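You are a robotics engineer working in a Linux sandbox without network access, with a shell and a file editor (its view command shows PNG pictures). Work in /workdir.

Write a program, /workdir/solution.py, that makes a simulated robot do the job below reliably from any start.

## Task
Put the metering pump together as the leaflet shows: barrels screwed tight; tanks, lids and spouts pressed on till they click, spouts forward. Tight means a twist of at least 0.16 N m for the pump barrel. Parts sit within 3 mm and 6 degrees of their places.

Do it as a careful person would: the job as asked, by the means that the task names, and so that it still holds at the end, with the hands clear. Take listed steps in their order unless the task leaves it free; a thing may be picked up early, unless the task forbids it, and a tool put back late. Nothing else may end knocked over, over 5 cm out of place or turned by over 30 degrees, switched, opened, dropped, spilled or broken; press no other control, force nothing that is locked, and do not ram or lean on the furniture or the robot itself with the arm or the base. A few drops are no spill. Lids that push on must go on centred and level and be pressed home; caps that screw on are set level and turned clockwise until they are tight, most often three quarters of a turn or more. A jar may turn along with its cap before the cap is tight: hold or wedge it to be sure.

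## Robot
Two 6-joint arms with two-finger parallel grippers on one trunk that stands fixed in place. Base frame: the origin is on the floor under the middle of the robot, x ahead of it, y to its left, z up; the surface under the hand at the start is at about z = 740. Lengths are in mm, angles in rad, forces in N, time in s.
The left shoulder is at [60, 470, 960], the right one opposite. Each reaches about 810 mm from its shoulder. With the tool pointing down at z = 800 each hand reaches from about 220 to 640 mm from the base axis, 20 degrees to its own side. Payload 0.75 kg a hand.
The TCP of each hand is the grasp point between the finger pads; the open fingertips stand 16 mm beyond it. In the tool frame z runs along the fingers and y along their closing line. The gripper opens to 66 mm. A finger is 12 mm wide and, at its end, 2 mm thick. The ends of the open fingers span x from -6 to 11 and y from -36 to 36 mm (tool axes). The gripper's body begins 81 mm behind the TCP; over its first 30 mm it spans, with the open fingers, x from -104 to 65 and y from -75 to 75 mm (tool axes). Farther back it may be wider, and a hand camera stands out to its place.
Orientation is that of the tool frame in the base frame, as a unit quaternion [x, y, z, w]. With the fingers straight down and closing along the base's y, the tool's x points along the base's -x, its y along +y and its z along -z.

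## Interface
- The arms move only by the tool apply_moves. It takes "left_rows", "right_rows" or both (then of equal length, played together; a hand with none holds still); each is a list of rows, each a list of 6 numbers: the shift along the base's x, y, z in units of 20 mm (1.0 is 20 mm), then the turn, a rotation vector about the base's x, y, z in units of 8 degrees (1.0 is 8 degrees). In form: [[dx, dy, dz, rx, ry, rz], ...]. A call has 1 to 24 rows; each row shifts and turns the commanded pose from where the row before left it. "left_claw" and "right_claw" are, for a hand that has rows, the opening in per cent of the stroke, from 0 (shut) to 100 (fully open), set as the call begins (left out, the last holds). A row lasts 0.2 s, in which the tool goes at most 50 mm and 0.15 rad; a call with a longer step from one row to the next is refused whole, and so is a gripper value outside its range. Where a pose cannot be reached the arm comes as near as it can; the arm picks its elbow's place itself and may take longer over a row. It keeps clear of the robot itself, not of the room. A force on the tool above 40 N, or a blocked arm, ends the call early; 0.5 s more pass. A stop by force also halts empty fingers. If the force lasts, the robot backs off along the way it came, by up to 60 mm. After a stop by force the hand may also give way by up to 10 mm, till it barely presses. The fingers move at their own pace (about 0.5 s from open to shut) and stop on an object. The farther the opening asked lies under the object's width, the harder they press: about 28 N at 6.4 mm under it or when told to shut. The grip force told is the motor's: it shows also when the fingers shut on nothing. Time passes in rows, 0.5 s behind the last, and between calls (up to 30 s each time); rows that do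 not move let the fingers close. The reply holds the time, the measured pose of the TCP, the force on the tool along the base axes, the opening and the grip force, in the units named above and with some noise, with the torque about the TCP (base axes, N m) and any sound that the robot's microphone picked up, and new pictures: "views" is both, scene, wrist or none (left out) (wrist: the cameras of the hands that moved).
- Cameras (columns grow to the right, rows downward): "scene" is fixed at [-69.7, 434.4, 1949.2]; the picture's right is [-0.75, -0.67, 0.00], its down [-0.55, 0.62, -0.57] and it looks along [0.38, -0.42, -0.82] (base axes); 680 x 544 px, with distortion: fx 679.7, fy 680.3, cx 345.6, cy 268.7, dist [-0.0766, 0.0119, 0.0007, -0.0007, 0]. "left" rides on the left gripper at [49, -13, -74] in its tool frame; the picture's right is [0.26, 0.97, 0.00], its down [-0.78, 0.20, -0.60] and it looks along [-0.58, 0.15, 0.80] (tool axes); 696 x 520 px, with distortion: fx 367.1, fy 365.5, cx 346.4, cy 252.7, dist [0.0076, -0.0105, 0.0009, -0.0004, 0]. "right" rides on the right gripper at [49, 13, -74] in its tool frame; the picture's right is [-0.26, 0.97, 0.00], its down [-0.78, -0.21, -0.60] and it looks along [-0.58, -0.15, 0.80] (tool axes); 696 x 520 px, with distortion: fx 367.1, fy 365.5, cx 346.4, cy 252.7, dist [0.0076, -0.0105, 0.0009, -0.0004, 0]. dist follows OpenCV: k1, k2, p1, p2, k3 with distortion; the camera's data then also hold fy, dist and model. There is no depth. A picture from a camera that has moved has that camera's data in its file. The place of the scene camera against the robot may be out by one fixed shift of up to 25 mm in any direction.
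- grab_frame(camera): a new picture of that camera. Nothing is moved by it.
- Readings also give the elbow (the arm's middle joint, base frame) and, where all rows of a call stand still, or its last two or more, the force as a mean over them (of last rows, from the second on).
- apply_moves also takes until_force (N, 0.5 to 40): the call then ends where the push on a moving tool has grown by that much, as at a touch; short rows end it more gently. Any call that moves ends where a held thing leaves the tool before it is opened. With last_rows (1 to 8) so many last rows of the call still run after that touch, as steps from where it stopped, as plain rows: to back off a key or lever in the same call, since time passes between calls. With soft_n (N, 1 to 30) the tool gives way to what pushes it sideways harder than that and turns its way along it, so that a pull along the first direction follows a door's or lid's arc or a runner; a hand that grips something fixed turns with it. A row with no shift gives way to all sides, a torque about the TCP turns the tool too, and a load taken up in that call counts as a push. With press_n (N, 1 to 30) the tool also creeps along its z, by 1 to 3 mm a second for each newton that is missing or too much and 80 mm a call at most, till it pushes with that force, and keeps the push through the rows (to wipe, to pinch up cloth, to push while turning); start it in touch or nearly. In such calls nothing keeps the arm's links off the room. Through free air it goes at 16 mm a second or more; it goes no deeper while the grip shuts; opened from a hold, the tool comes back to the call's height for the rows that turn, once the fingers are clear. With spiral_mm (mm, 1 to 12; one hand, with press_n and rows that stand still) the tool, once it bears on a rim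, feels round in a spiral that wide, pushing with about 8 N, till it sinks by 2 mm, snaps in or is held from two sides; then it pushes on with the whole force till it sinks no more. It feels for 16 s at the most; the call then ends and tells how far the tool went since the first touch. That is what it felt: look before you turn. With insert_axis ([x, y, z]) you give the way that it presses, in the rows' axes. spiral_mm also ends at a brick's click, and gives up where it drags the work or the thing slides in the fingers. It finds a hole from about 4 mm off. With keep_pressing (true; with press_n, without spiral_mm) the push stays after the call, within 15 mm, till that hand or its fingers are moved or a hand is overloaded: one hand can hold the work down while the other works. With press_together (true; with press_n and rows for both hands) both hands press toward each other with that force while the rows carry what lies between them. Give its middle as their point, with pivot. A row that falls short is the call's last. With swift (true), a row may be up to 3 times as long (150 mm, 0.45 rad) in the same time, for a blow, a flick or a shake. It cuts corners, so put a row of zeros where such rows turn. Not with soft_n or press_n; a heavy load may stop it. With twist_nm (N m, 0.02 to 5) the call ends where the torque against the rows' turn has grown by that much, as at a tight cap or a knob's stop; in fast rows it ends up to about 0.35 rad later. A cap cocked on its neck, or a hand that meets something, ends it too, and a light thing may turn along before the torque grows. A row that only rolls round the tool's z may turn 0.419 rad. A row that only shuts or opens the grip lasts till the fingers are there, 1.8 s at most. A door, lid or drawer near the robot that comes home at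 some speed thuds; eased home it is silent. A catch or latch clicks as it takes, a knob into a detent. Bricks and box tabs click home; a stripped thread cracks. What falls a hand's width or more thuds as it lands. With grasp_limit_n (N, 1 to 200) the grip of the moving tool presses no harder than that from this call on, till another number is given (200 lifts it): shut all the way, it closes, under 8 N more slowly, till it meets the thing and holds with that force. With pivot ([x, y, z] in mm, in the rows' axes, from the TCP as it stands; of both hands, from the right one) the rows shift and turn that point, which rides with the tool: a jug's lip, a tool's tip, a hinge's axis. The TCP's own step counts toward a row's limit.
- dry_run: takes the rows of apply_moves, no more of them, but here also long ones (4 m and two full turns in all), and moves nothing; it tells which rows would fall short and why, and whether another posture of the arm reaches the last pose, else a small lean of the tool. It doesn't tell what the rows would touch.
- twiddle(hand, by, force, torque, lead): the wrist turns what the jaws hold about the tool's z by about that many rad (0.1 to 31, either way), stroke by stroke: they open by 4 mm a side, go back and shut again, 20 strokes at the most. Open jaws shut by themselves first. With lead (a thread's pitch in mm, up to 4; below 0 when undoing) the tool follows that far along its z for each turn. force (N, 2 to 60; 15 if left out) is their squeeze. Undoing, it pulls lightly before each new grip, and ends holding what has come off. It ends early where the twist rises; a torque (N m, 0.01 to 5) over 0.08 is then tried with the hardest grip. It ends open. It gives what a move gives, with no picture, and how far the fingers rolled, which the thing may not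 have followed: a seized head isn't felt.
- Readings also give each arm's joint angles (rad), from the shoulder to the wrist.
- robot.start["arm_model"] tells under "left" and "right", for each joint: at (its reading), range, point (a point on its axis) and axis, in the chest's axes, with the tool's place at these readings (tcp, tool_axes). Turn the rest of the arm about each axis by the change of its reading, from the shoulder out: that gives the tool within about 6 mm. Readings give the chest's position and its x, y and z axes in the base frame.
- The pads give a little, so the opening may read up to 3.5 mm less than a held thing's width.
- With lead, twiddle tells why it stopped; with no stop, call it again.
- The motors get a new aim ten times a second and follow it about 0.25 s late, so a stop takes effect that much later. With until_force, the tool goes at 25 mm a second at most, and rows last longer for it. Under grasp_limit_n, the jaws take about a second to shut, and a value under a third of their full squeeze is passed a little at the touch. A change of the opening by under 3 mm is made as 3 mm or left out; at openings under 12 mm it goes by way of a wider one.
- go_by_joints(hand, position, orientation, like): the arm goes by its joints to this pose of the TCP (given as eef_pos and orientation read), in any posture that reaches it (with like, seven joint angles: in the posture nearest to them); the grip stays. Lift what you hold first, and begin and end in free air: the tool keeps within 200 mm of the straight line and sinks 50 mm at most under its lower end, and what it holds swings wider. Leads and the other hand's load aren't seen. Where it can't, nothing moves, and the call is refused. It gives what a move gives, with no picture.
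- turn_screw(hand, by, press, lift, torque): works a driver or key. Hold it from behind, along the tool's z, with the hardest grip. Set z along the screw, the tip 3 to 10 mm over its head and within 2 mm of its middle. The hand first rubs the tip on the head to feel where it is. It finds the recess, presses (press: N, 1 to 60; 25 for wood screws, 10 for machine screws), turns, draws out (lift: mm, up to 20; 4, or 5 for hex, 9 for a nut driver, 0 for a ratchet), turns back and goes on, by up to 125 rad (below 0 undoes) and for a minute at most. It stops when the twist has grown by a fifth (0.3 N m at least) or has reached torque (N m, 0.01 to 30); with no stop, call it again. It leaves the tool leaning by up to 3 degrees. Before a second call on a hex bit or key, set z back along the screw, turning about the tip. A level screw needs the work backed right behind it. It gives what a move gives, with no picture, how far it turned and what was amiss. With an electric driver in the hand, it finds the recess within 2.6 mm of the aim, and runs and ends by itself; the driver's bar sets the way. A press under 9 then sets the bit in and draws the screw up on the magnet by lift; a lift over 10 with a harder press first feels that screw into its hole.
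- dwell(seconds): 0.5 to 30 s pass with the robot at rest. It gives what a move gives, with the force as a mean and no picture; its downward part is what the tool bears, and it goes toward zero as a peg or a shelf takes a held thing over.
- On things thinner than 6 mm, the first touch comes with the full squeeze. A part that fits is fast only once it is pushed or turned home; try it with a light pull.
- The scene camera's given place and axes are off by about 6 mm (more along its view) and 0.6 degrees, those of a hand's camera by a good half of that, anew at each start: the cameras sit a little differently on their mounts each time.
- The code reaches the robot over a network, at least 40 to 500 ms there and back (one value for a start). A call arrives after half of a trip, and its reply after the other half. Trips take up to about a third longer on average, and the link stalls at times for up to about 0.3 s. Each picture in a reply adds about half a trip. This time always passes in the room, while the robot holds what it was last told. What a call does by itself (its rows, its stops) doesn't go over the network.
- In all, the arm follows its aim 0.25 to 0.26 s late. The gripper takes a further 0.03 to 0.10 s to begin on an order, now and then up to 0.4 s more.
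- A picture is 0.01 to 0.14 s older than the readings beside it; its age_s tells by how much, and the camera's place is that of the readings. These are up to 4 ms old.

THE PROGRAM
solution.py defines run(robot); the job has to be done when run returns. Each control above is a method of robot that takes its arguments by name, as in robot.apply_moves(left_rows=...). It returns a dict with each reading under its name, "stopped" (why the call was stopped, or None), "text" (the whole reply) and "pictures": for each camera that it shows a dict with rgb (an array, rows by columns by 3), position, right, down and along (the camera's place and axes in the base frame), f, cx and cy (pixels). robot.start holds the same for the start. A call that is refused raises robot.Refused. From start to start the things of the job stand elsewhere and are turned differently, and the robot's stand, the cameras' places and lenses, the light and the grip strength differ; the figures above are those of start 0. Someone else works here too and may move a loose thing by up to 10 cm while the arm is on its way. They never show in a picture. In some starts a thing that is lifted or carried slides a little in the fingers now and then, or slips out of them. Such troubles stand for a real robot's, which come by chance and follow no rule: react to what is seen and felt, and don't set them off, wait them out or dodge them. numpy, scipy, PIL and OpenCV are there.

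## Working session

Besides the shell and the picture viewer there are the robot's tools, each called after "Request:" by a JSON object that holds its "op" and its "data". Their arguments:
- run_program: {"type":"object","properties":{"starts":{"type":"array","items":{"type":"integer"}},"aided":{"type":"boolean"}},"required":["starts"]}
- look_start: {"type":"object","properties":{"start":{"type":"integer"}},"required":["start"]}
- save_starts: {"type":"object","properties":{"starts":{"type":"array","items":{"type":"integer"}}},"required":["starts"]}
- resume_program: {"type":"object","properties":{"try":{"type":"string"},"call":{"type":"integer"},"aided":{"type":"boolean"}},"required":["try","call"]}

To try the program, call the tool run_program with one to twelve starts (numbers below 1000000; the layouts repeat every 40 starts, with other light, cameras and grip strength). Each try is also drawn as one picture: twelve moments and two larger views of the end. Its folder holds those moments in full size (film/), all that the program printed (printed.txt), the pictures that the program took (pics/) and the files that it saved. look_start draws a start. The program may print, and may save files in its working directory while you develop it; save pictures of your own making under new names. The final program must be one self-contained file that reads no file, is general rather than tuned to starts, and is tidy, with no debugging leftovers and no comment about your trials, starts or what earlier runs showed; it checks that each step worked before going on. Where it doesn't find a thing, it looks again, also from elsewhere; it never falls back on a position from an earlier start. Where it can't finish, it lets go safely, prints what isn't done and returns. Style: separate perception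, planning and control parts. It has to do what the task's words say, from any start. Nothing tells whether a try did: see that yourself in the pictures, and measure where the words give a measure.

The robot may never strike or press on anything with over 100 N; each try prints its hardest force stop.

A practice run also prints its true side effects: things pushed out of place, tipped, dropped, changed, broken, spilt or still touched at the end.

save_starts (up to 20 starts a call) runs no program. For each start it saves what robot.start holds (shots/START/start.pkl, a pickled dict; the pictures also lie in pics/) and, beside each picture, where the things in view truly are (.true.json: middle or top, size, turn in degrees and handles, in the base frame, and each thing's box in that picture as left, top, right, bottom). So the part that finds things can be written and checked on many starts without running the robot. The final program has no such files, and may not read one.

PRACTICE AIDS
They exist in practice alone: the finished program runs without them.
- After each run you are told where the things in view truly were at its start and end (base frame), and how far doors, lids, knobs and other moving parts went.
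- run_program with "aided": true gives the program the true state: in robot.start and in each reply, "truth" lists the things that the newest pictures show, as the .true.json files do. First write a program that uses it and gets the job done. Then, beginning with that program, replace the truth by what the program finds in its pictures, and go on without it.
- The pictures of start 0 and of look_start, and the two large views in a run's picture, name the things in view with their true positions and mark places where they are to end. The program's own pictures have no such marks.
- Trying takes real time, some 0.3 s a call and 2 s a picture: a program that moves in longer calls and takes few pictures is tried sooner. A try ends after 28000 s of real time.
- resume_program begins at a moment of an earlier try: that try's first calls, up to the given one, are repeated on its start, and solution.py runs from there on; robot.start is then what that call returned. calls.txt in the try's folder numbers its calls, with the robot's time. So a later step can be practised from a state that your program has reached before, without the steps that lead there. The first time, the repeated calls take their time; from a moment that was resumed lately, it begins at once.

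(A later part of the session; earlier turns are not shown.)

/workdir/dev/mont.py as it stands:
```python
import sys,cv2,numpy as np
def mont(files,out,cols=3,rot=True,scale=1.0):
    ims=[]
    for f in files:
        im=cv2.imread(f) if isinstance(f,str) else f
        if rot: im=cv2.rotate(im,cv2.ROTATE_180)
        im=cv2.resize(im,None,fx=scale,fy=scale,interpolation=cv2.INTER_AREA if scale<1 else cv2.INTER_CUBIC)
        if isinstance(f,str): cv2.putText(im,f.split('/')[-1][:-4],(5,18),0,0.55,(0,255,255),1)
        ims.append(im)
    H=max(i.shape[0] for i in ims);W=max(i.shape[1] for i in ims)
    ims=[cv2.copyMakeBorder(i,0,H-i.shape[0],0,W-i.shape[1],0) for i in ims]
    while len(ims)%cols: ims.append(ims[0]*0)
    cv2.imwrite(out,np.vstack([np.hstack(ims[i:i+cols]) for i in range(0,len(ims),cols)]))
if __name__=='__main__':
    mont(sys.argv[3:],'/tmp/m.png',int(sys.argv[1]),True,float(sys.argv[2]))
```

View /tmp/p.png

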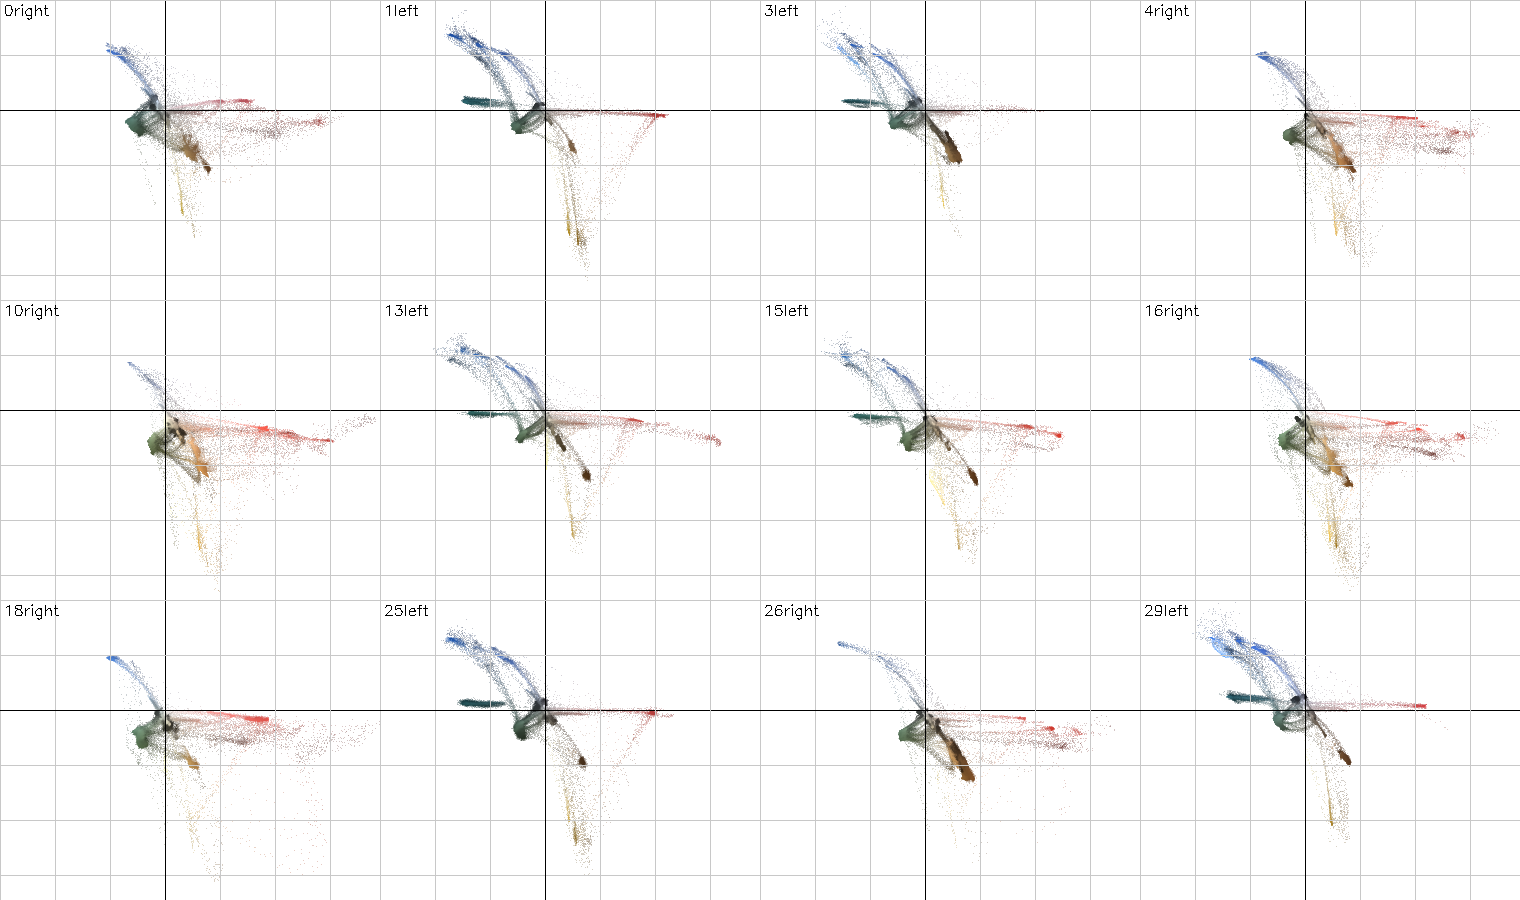

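```bash
mkdir -p /workdir/src; cd /workdir; cat > src/a_geometry.py <<'E'
import itertools
import math
from dataclasses import dataclass, field

import cv2
import numpy as np
from scipy.spatial.transform import Rotation

# =============================================================================================
# Geometry
# =============================================================================================

X, Y, Z = np.eye(3)
DOWN = np.diag([-1.0, 1.0, -1.0])


def unit(v):
    return v / (np.linalg.norm(v, axis=-1, keepdims=True) + 1e-12)


def rot_y(angle):
    c, s = math.cos(angle), math.sin(angle)
    return np.array([[c, 0, s], [0, 1, 0], [-s, 0, c]])


def rot_z(angle):
    c, s = math.cos(angle), math.sin(angle)
    return np.array([[c, -s, 0], [s, c, 0], [0, 0, 1]])


def from_rotvec(v):
    return cv2.Rodrigues(np.array(v, float))[0]


def to_rotvec(R):
    return Rotation.from_matrix(R).as_rotvec()


def align(a, b):
    """The smallest rotation that takes direction a to direction b."""
    axis = np.cross(a, b)
    if np.linalg.norm(axis) < 1e-9:
        return np.eye(3) if a @ b > 0 else from_rotvec(unit(np.cross(a, [0.6, 0.8, 0])) * math.pi)
    return from_rotvec(unit(axis) * math.atan2(np.linalg.norm(axis), a @ b))


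def wrap(angle):
    return (angle + math.pi) % (2 * math.pi) - math.pi


def pose(p=(0, 0, 0), R=None):
    T = np.eye(4)
    T[:3, 3] = p
    if R is not None:
        T[:3, :3] = R
    return T


def inverse(T):
    return pose(-T[:3, :3].T @ T[:3, 3], T[:3, :3].T)


def move(T, points):
    return np.asarray(points) @ T[:3, :3].T + T[:3, 3]


def shifted(T, shift):
    return pose(T[:3, 3] + shift, T[:3, :3])


def turned(T, R, pivot):
    return pose(pivot + R @ (T[:3, 3] - pivot), R @ T[:3, :3])


def displaced(T, step):
    """T shifted by step[:3] and turned about its own origin by step[3:], both in outer axes."""
    return pose(T[:3, 3] + step[:3], from_rotvec(step[3:]) @ T[:3, :3])


def difference(T, start):
    """The step for which displaced(start, step) is T."""
    return np.r_[T[:3, 3] - start[:3, 3], to_rotvec(T[:3, :3] @ start[:3, :3].T)]


def tilt_of(T):
    return math.acos(min(1.0, max(-1.0, T[2, 2])))


def yaw_of(T):
    return math.atan2(T[1, 0] - T[0, 1], T[0, 0] + T[1, 1])


def ramp(x, low, high):
    return np.clip((x - low) / (high - low), 0, 1)


E
cat > src/b_shapes.py <<'E'
from a_geometry import *
# =============================================================================================
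# The kit: shapes of the parts and their places on the pump base (mm)
# =============================================================================================

GREEN, BLUE, RED, BRASS, WOOD, GREY, WHITE, BLACK, UNKNOWN = range(9)


class Shape:
    """A union of cylinders (end, end, radius, material) and boxes (corner, corner, material)."""

    def __init__(self, rods=(), boxes=()):
        self.foot = np.array([r[0] for r in rods], float).reshape(-1, 3)
        span = np.array([r[1] for r in rods], float).reshape(-1, 3) - self.foot
        self.axis, self.length = unit(span), np.linalg.norm(span, axis=1)
        self.radius = np.array([r[2] for r in rods], float)
        self.low = np.array([b[0] for b in boxes], float).reshape(-1, 3)
        self.high = np.array([b[1] for b in boxes], float).reshape(-1, 3)
        self.material = np.array([piece[-1] for piece in (*rods, *boxes)])
        self._sample_edges()
        ends = np.array([self.edge_points.min(0), self.edge_points.max(0)])
        self.centre, self.top = ends.mean(0), ends[1, 2]
        self.bound = np.linalg.norm(self.edge_points - self.centre, axis=1).max()

    def _sample_edges(self):
        """Points along the rims and box edges, and along the axes for the cylinders' flanks."""
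        edges, flanks = [], []
        for k, (foot, axis, length, radius) in enumerate(
                zip(self.foot, self.axis, self.length, self.radius)):
            count = int(np.clip(radius * 4, 12, 72))
            angle = np.arange(count) * 2 * math.pi / count
            out = np.c_[np.cos(angle), np.sin(angle), np.zeros(count)] @ align(Z, axis).T
            gap = 2 * math.pi * radius / count
            for height in (0, length) if length > 0.5 else (length,):
                edges += [(foot + axis * height + o * radius, np.cross(axis, o) * gap, k) for o in out]
            count = int(length / 2)
            flanks += [(foot + axis * length * (i + 0.5) / count, axis * length / count, k)
                       for i in range(count)]
        for k, (low, high) in enumerate(zip(self.low, self.high), len(self.foot)):
            for along, a, b in itertools.product(range(3), (0, 1), (0, 1)):
                count = int(np.clip((high - low)[along] / 2.5, 1, 50))
                step = np.eye(3)[along] * (high - low) / count
                start = low + np.roll([0, a, b], along) * (high - low)
                edges += [(start + step * (i + 0.5), step, k) for i in range(count)]
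        self.edge_points, self.edge_steps, self.edge_pieces = map(np.array, zip(*edges))
        self.flanks = tuple(map(np.array, zip(*flanks))) if flanks else None

    def edges(self, eye):
        """Points that may lie on an outline seen from the eye, their tangents and their pieces."""
        if self.flanks is None:
            return self.edge_points, self.edge_steps, self.edge_pieces
        centre, step, piece = self.flanks
        axis, radius = self.axis[piece], self.radius[piece, None]
        out = eye - centre
        out -= axis * (out * axis).sum(1, keepdims=True)
        ratio = np.minimum(radius / (np.linalg.norm(out, axis=1, keepdims=True) + 1e-9), 1)
        middle = centre + unit(out) * radius * ratio
        side = np.cross(axis, unit(out)) * radius * np.sqrt(1 - ratio ** 2)
        return (np.vstack([self.edge_points, middle + side, middle - side]),
                np.vstack([self.edge_steps, step, step]), np.r_[self.edge_pieces, piece, piece])

    def cast(self, eye, rays):
        """How far each unit ray goes to the shape (inf if it misses), and the piece that it hits."""
        start = eye - self.foot
        start_along = (start * self.axis).sum(1)
        ray_along = rays @ self.axis.T + 1e-12
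        a = np.maximum(1 - ray_along ** 2, 1e-12)
        b = rays @ start.T - ray_along * start_along
        c = (start ** 2).sum(1) - start_along ** 2 - self.radius ** 2
        root = np.sqrt(np.maximum(b * b - a * c, 0))
        caps = -start_along / ray_along, (self.length - start_along) / ray_along
        slabs = [(corner - eye) / (rays[:, None] + 1e-12) for corner in (self.low, self.high)]
        enter = np.hstack([np.maximum((-b - root) / a, np.minimum(*caps)), np.minimum(*slabs).max(2)])
        leave = np.hstack([np.minimum((-b + root) / a, np.maximum(*caps)), np.maximum(*slabs).min(2)])
        enter[(enter >= leave) | (enter < 0)] = np.inf
        return enter.min(1), enter.argmin(1)

    def distance(self, points):
        """Signed distance of each point from the shape."""
        start = points[:, None] - self.foot
        along = (start * self.axis).sum(2)
        rods = np.stack([np.sqrt(np.maximum((start ** 2).sum(2) - along ** 2, 0)) - self.radius,
                         np.abs(along - self.length / 2) - self.length / 2], 2)
        boxes = np.maximum(self.low - points[:, None], points[:, None] - self.high)
        return np.hstack([np.linalg.norm(np.maximum(d, 0), axis=2) + np.minimum(d.max(2), 0)
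                          for d in (rods, boxes)]).min(1)


def stack(sections, at=(0, 0)):
    """Upright cylinders (bottom, top, radius, material) on one axis."""
    return [((*at, bottom), (*at, top), radius, material) for bottom, top, radius, material in sections]


E
cat > src/c_vision.py <<'E'
from b_shapes import *
# =============================================================================================
# Perception: pictures, outlines and pose fitting
# =============================================================================================

BOARD_TINT = np.array([-0.22, -0.17])      # log(R/G) and log(B/G) of the board in white light
FINGER = [np.array(hull) for hull in (     # convex hulls in tool axes, y from the jaw's opening
    [(5.3, 0, 16), (-4.7, 0, 16), (5, 1, 16), (-4, 1, 16), (17, 6.5, -37), (16.4, 23.8, -36.4),
     (-30.7, 7.5, -58.9), (-12, 20, -25), (0, 9.2, -59.4)],
    [(17, 6.3, -39), (22.5, 26, -43.3), (24, 9, -48), (25.1, 25, -47.7), (27, 10, -56), (25, 24.9, -54.5),
     (24, 11, -64), (17.4, 24.6, -62.1), (5, 11, -75), (2.7, 28.3, -72.3), (0, 7, -36), (0, 26, -36)])]


class Lighting:
    """How the green board looks to one camera; it gives the white point and the exposure."""

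    def __init__(self):
        self.tint, self.level = BOARD_TINT, math.log(100)

    def update(self, red, blue, level):
        green, warm = -0.8 * red - 0.6 * blue, 0.6 * red - 0.8 * blue
        board = (green > 0.16) & (green < 0.5) & (np.abs(warm) < 0.3) & (level > math.log(45))
        if board.mean() > 0.03:
            self.tint = np.array([np.median(red[board]), np.median(blue[board])])
            self.level = np.median(level[board])


def material_maps(rgb, lighting):
    """For each pixel, how well it matches each material (0 to 1)."""
    logs = np.log(cv2.GaussianBlur(rgb, (0, 0), 0.8) + 8)
    red, blue, level = logs[..., 0] - logs[..., 1], logs[..., 2] - logs[..., 1], logs.max(2)
    lighting.update(red[::4, ::4], blue[::4, ::4], level[::4, ::4])
    white = (lighting.tint - BOARD_TINT).astype(np.float32)
    red, blue, level = red - white[0], blue - white[1], level - np.float32(lighting.level)
    maps = np.zeros((UNKNOWN + 1, *level.shape), np.float32)
    maps[BLUE] = ramp(blue, 0.10, 0.26) * ramp(-red, 0.05, 0.2)
    maps[RED] = ramp(red + 0.6 * blue, 0.14, 0.32)
    maps[BRASS] = ramp(-blue - np.maximum(red, 0), 0.27, 0.45)
    rest = np.clip(1 - maps.sum(0), 0, 1)
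    maps[WOOD] = rest * ramp(0.6 * red - 0.8 * blue, 0.2, 0.34)
    maps[GREEN] = (rest - maps[WOOD]) * ramp(-0.8 * red - 0.6 * blue, 0.10, 0.19) * ramp(level, -1.3, -0.9)
    neutral = rest - maps[WOOD] - maps[GREEN]
    maps[BLACK] = np.maximum(neutral * ramp(-level, 0.15, 0.55), ramp(-level, 1.0, 1.4))
    maps[WHITE] = neutral * ramp(level, -0.3, 0.1)
    maps[GREY] = neutral * ramp(level, -0.9, -0.5)
    return maps


class View:
    """One picture with the best known pose of its camera."""

    def __init__(self, picture, camera, lighting):
        self.rgb = np.asarray(picture["rgb"], np.float32)
        self.size = np.array(self.rgb.shape[1::-1])
        self.focal = np.array([picture["f"], picture.get("fy", picture["f"])])
        self.middle = np.array([picture["cx"], picture["cy"]])
        self.lens = np.array(picture.get("dist", np.zeros(5)), float)
        self.camera = camera
        self.maps = (material_maps(self.rgb, lighting) * 255).astype(np.uint8)
        self.free = np.ones(self.rgb.shape[:2], np.uint8)

    @property
    def eye(self):
        return self.camera[:3, 3]

    def project(self, points):
        local = (points - self.eye) @ self.camera[:3, :3]
        flat = np.clip(local[..., :2] / np.maximum(local[..., 2:], 1e-3), -30, 30)
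        return (flat + self._bend(np.clip(flat, -1.1, 1.1))) * self.focal + self.middle

    def rays(self, pixels):
        bent = (pixels - self.middle) / self.focal
        flat = bent - self._bend(bent - self._bend(bent))
        return unit(np.c_[flat, np.ones(len(flat))]) @ self.camera[:3, :3].T

    def _bend(self, flat):
        k1, k2, p1, p2, k3 = self.lens
        x, y = flat[..., 0], flat[..., 1]
        r2 = x * x + y * y
        radial = r2 * (k1 + r2 * (k2 + r2 * k3))
        return np.stack([x * radial + 2 * p1 * x * y + p2 * (r2 + 2 * x * x),
                         y * radial + 2 * p2 * x * y + p1 * (r2 + 2 * y * y)], -1)

    def _index(self, pixels):
        at = np.clip(np.rint(pixels), 0, self.size - 1).astype(int)
        return at[..., 1], at[..., 0]

    def sees(self, pixels):
        inside = ((pixels > 2) & (pixels < self.size - 3)).all(-1)
        return inside & (self.free[self._index(pixels)] > 0)

    def match(self, material, pixels):
        return self.maps[(material, *self._index(pixels))] / np.float32(255)

    def finger_outlines(self, tool, opening):
        for hull, side in itertools.product(FINGER, (1, -1)):
            corners = self.project(move(tool, (hull + Y * opening / 2) * [1, side, 1]))
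            yield cv2.convexHull(corners.astype(np.float32))[:, 0]

    def hide_fingers(self, tool, opening):
        self.free[:] = 1
        for outline in self.finger_outlines(tool, opening):
            cv2.fillConvexPoly(self.free, np.rint(outline).astype(np.int32), 0)
        self.free = cv2.erode(self.free, np.ones((7, 7), np.uint8))


def cast(scene, eye, rays):
    """Depth, material, body and piece that each ray meets in a list of (shape, pose)."""
    depth = np.full(len(rays), np.inf)
    material, body, piece = np.full(len(rays), UNKNOWN), np.full(len(rays), -1), np.full(len(rays), -1)
    for k, (shape, T) in enumerate(scene):
        to_centre = move(T, shape.centre) - eye
        near = np.flatnonzero(to_centre @ to_centre - (rays @ to_centre) ** 2 < (shape.bound + 1) ** 2)
        if len(near):
            reach, hit = shape.cast(move(inverse(T), eye), rays[near] @ T[:3, :3])
            first = reach < depth[near]
            near, hit = near[first], hit[first]
            depth[near], material[near], body[near], piece[near] = reach[first], shape.material[hit], k, hit
    return depth, material, body, piece


@dataclass
class Outline:
    points: np.ndarray      # in the shape's frame
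    pixels: np.ndarray
    normals: np.ndarray     # in the picture, pointing out of the piece
    inner: np.ndarray       # materials on both sides
    outer: np.ndarray
    weight: np.ndarray


def visible_outline(view, shape, T, others):
    """The edges of a shape that should show in a view as borders between materials."""
    points, steps, pieces = shape.edges(move(inverse(T), view.eye))
    pixels = view.project(move(T, points))
    tangents = view.project(move(T, points + steps * 0.01)) - pixels
    keep = view.sees(pixels)
    points, pixels, tangents, pieces = points[keep], pixels[keep], tangents[keep] * 100, pieces[keep]
    normals = unit(tangents[:, ::-1] * [1, -1])
    probes = np.vstack([pixels, pixels + normals * 0.8, pixels - normals * 0.8])
    depth, material, body, piece = (
        a.reshape(3, -1) for a in cast([(shape, T), *others], view.eye, view.rays(probes)))
    own = (body == 0) & (piece == pieces)
    keep = (own[1] != own[2]) & (material[1] != material[2])
    keep &= depth[0] > np.linalg.norm(move(T, points) - view.eye, axis=1) - 1.5
    normals[own[1]] *= -1
    inner, outer = np.where(own[1], material[1:], material[:0:-1])
    weight = np.minimum(np.linalg.norm(tangents, axis=1) / 4, 1)
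    return Outline(points[keep], pixels[keep], normals[keep], inner[keep], outer[keep], weight[keep])


def find_edges(view, outline, reach):
    """Offset of the best matching edge along each normal (px), and how clear it is (0 to 1)."""
    offsets = np.arange(-reach - 4, reach + 5)
    probes = outline.pixels[:, None] + outline.normals[:, None] * offsets[:, None]
    tangents = outline.normals[:, None, ::-1] * [1, -1]
    colours = sum(cv2.remap(view.rgb, (probes + tangents * k).astype(np.float32), None, cv2.INTER_LINEAR)
                  for k in (-1, 0, 1)) / 3

    def at(values, shift):
        return values[:, 4 + shift:len(offsets) - 4 + shift]

    def sides(material):
        match = view.match(material[:, None], probes)
        return (at(match, -2) + at(match, -3)) / 2, (at(match, 2) + at(match, 3)) / 2

    step = (at(colours, 1) - at(colours, -1)) + 0.4 * (at(colours, 2) - at(colours, -2))
    slope = np.linalg.norm(step, axis=2)
    (inner_in, inner_out), (outer_in, outer_out) = sides(outline.inner), sides(outline.outer)
    contrast = np.clip(np.maximum(inner_in - inner_out, (outer_out - outer_in) * (0.5 + inner_in / 2)), 0, 1)
    clear = (contrast + 0.2 * inner_in) / 1.2 * slope / (slope + 15) * at(view.sees(probes), 0)
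    clear[:, 1:-1] *= (slope[:, 1:-1] >= slope[:, :-2]) & (slope[:, 1:-1] >= slope[:, 2:])
    score = clear * np.exp(-0.5 * (offsets[4:-4] / reach) ** 2)
    best, rows = score[:, 1:-1].argmax(1) + 1, np.arange(len(score))
    before, peak, after = (slope[rows, best + k] for k in (-1, 0, 1))
    fraction = np.clip(0.5 * (after - before) / np.maximum(2 * peak - before - after, 1e-3), -0.5, 0.5)
    return best - reach + fraction, clear[rows, best]


@dataclass
class Fit:
    pose: np.ndarray
    information: np.ndarray     # inverse covariance of a step about the shape's origin
    found: float                # weight of the edges that were found where the shape has them
    expected: float             # weight of the edges that should show

    @property
    def share(self):
        return self.found / max(self.expected, 1e-9)


def edge_equations(view, T, outline, reach):
    """Linear equations (rows, offsets, weights) that the edges of one view put on a step of T."""
    offsets, clear = find_edges(view, outline, reach)
    points = move(T, outline.points)
    slopes = np.stack([((view.project(points + axis * 0.01) - outline.pixels) * outline.normals).sum(1)
                       for axis in (X, Y, Z)], 1) * 100
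    return np.c_[slopes, np.cross(points - T[:3, 3], slopes)], offsets, outline.weight * ramp(clear, 0.03, 0.5)


def fit_pose(views, shape, start, prior, others=(), reaches=(12, 8, 5, 3, 3), guess=None):
    """Moves a shape onto its edges in the views. The prior is an information matrix about start."""
    T, fit = start if guess is None else guess, Fit(start, np.zeros((6, 6)), 0.0, 0.0)
    for reach in reaches:
        outlines = [(view, visible_outline(view, shape, T, others)) for view in views]
        equations = [edge_equations(view, T, line, reach) for view, line in outlines if len(line.points)]
        if not equations:
            break
        rows, offsets, weights = map(np.concatenate, zip(*equations))
        away, step = difference(T, start), np.zeros(6)
        for scale in np.geomspace(reach, max(reach / 6, 0.5), 6):
            trust = weights / (1 + ((offsets - rows @ step) / scale) ** 2) ** 2
            information = (rows.T * trust) @ rows / max(scale, 1) ** 2
            step = np.linalg.solve(information + prior, (rows.T * trust) @ offsets / max(scale, 1) ** 2 - prior @ away)
        T = displaced(T, step)
        fit = Fit(T, information, float(weights[np.abs(offsets - rows @ step) < 1.2].sum()),
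                  float(sum(line.weight.sum() for _, line in outlines)))
    return fit


def spread(shift, turn):
    """An information matrix from standard deviations (mm and degrees, one or three of each)."""
    return np.diag(np.r_[np.ones(3) * shift, np.radians(np.ones(3) * turn)] ** -2.0)


E
cat > dev/util.py <<'E'
import sys,pickle,json,time
sys.path.insert(0,'/workdir/src'); sys.path.insert(0,'/workdir/dev')
from c_vision import *
from mont import mont
np.set_printoptions(precision=2,suppress=True,linewidth=200)
def campose(p): 
    return pose(p['position'],Rotation.from_matrix(np.array([p['right'],p['down'],p['along']]).T).as_matrix())
def readpose(r,h): return pose(r[h+'_eef_pos'],Rotation.from_quat(r[h+'_orientation']).as_matrix())
def loadpic(run,r,h):
    p=dict(r['pics'][h]); p['rgb']=cv2.imread(f'/workdir/runs/{run}/'+p['file'])[:,:,::-1]; return p
def draw(view,items,others=(),zoom=1,gamma=0.7,edges=True):
    im=np.ascontiguousarray((255*(view.rgb[:,:,::-1]/255)**gamma).astype(np.uint8))
    im[view.free==0]=im[view.free==0]//2+[40,0,40]
    if zoom!=1: im=cv2.resize(im,None,fx=zoom,fy=zoom,interpolation=cv2.INTER_CUBIC)
    for k,(s,T) in enumerate(items):
        o=visible_outline(view,s,T,[*items[:k],*items[k+1:],*others])
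        if not len(o.points): continue
        off,cl=find_edges(view,o,3)
        for p,f,c in zip(o.pixels,off,cl):
            cv2.circle(im,tuple(np.rint(((p+.5)*zoom-.5)*16).astype(int).tolist()),12,(0,255,0) if c>0.2 and abs(f)<1.2 else (0,255,255) if c>0.2 else (255,0,255),-1,cv2.LINE_AA,4)
    return im
E
cat > dev/base1.py <<'E'
from util import *
from kin0 import fine,fk
from scipy.optimize import least_squares
D=dict(zp=28.,bx=-17.5,tx=52.5,nx=-67.5,y=45.,ny=20.,rdb=22.,rdr=20.,rtb=32.,rtr=26.,rbb=12.,rbr=10.,rsb=11.5,rsr=9.5,hb=12.,hs=11.,hn=12.,rn=4.,px0=-83.,px1=87.,py=85.,zu=5.)
def make(d):
    z=d['zp']; rods=[]
    for s,c,k in((1,BLUE,'b'),(-1,RED,'r')):
        rods+=stack([(z,z+.1,d['rd'+k],c),(z,z+d['hb'],d['rb'+k],BRASS)],(d['bx'],s*d['y']))
        rods+=stack([(z,z+.1,d['rt'+k],c),(z,z+d['hs'],d['rs'+k],BRASS)],(d['tx'],s*d['y']))
        rods+=stack([(z,z+d['hn'],d['rn'],BRASS)],(d['nx'],s*d['ny']))
    return Shape(rods,[((d['px0'],-d['py'],d['zu']),(d['px1'],d['py'],z),GREY),((-95,-100,0),(95,100,d['zu']),BLACK)])
BOARD=Shape(boxes=[((-135,-440,-10),(205,440,0),GREEN)])
if __name__=='__main__':
    views=[]
    for run,B in(('005_start5',(385,150,750)),('006_start13',(435,0,750))):
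        log=pickle.load(open(f'runs/{run}/log.pkl','rb')); L=Lighting()
        for r in log:
            if r['tag'].startswith('base'):
                for h in r['pics']:
                    p=loadpic(run,r,h); v=View(p,campose(p),L); v.hide_fingers(readpose(r,h),r[h+'_gripper_width']); v.free=cv2.erode(v.free,np.ones((35,35),np.uint8))
                    views.append((v,pose(B),h,r,run))
    S=make(D); ims=[]; out=[]
    for v,B,h,r,run in views:
        t=time.time(); best=None
        for dx,dy in itertools.product((0,-12,12),(0,-12,12)):
            f=fit_pose([v],S,B,spread(30,8),[],(25,16,10,6,4,3,3),guess=shifted(B,[dx,dy,0]))
            if best is None or f.found>best.found: best=f
            if f.share>0.6: break
        f=best
        print(h,round(f.found),round(f.expected),difference(f.pose,B)*[1,1,1,57,57,57],round(time.time()-t,2))
        v.camera=B@inverse(f.pose)@v.camera; out.append((v,B,h,r,run,f))
        ims.append(draw(v,[(S,B)]))
    pickle.dump(out,open('/tmp/baseviews.pkl','wb'))
    mont(ims[1::7][:9],'/tmp/m.png',3)
E
python3 dev/base1.py | awk 'NR%3==0'
```

```text
left 306 584 [-1.8  -7.71 -0.87 -1.12  0.45 -0.7 ] 0.28
left 316 535 [-10.58 -13.23  -4.78  -3.5    1.57   1.12] 0.3
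left 281 497 [ 2.58 -5.09 13.77 -2.63  1.5   2.86] 0.27
left 272 488 [-11.7  -16.88   2.46  -4.21   2.17   1.1 ] 0.28
left 310 503 [13.53 -5.8  15.88 -3.39  0.1   3.25] 0.03
left 329 461 [-14.24 -10.16  -7.71  -3.13   2.57   1.23] 0.03
left 280 518 [ 1.88 -0.84  7.39 -3.12  1.58  2.59] 0.28
left 302 488 [-13.67 -11.11  -1.51  -2.89   2.66   1.15] 0.04
left 254 520 [ 0.33 -8.49  9.99 -3.34  1.51  2.52] 0.27
left 332 517 [20.2   8.26  5.88 -1.44  0.4   4.27] 0.11
right 322 513 [ 7.03  1.    8.11  1.46 -1.17 -3.34] 0.04
right 324 554 [-3.14  3.69  4.88  1.57 -1.03 -2.73] 0.29
right 317 526 [-7.57 11.82  1.84  1.8  -0.63 -2.28] 0.1
right 274 468 [ 4.79 -0.36  6.18  1.51 -0.25 -3.57] 0.26
right 327 521 [-8.52 11.23 -0.3   1.48 -0.35 -2.26] 0.03
right 286 515 [-10.33   4.96   3.32   1.63   0.41  -2.15] 0.34
right 290 483 [-7.2   9.6   2.94  1.17 -0.07 -2.65] 0.28
right 314 526 [ 0.34  4.34  7.51  1.25 -0.84 -3.03] 0.32
right 301 454 [15.65 -1.14  5.39  0.52 -0.47 -3.67] 0.04
```

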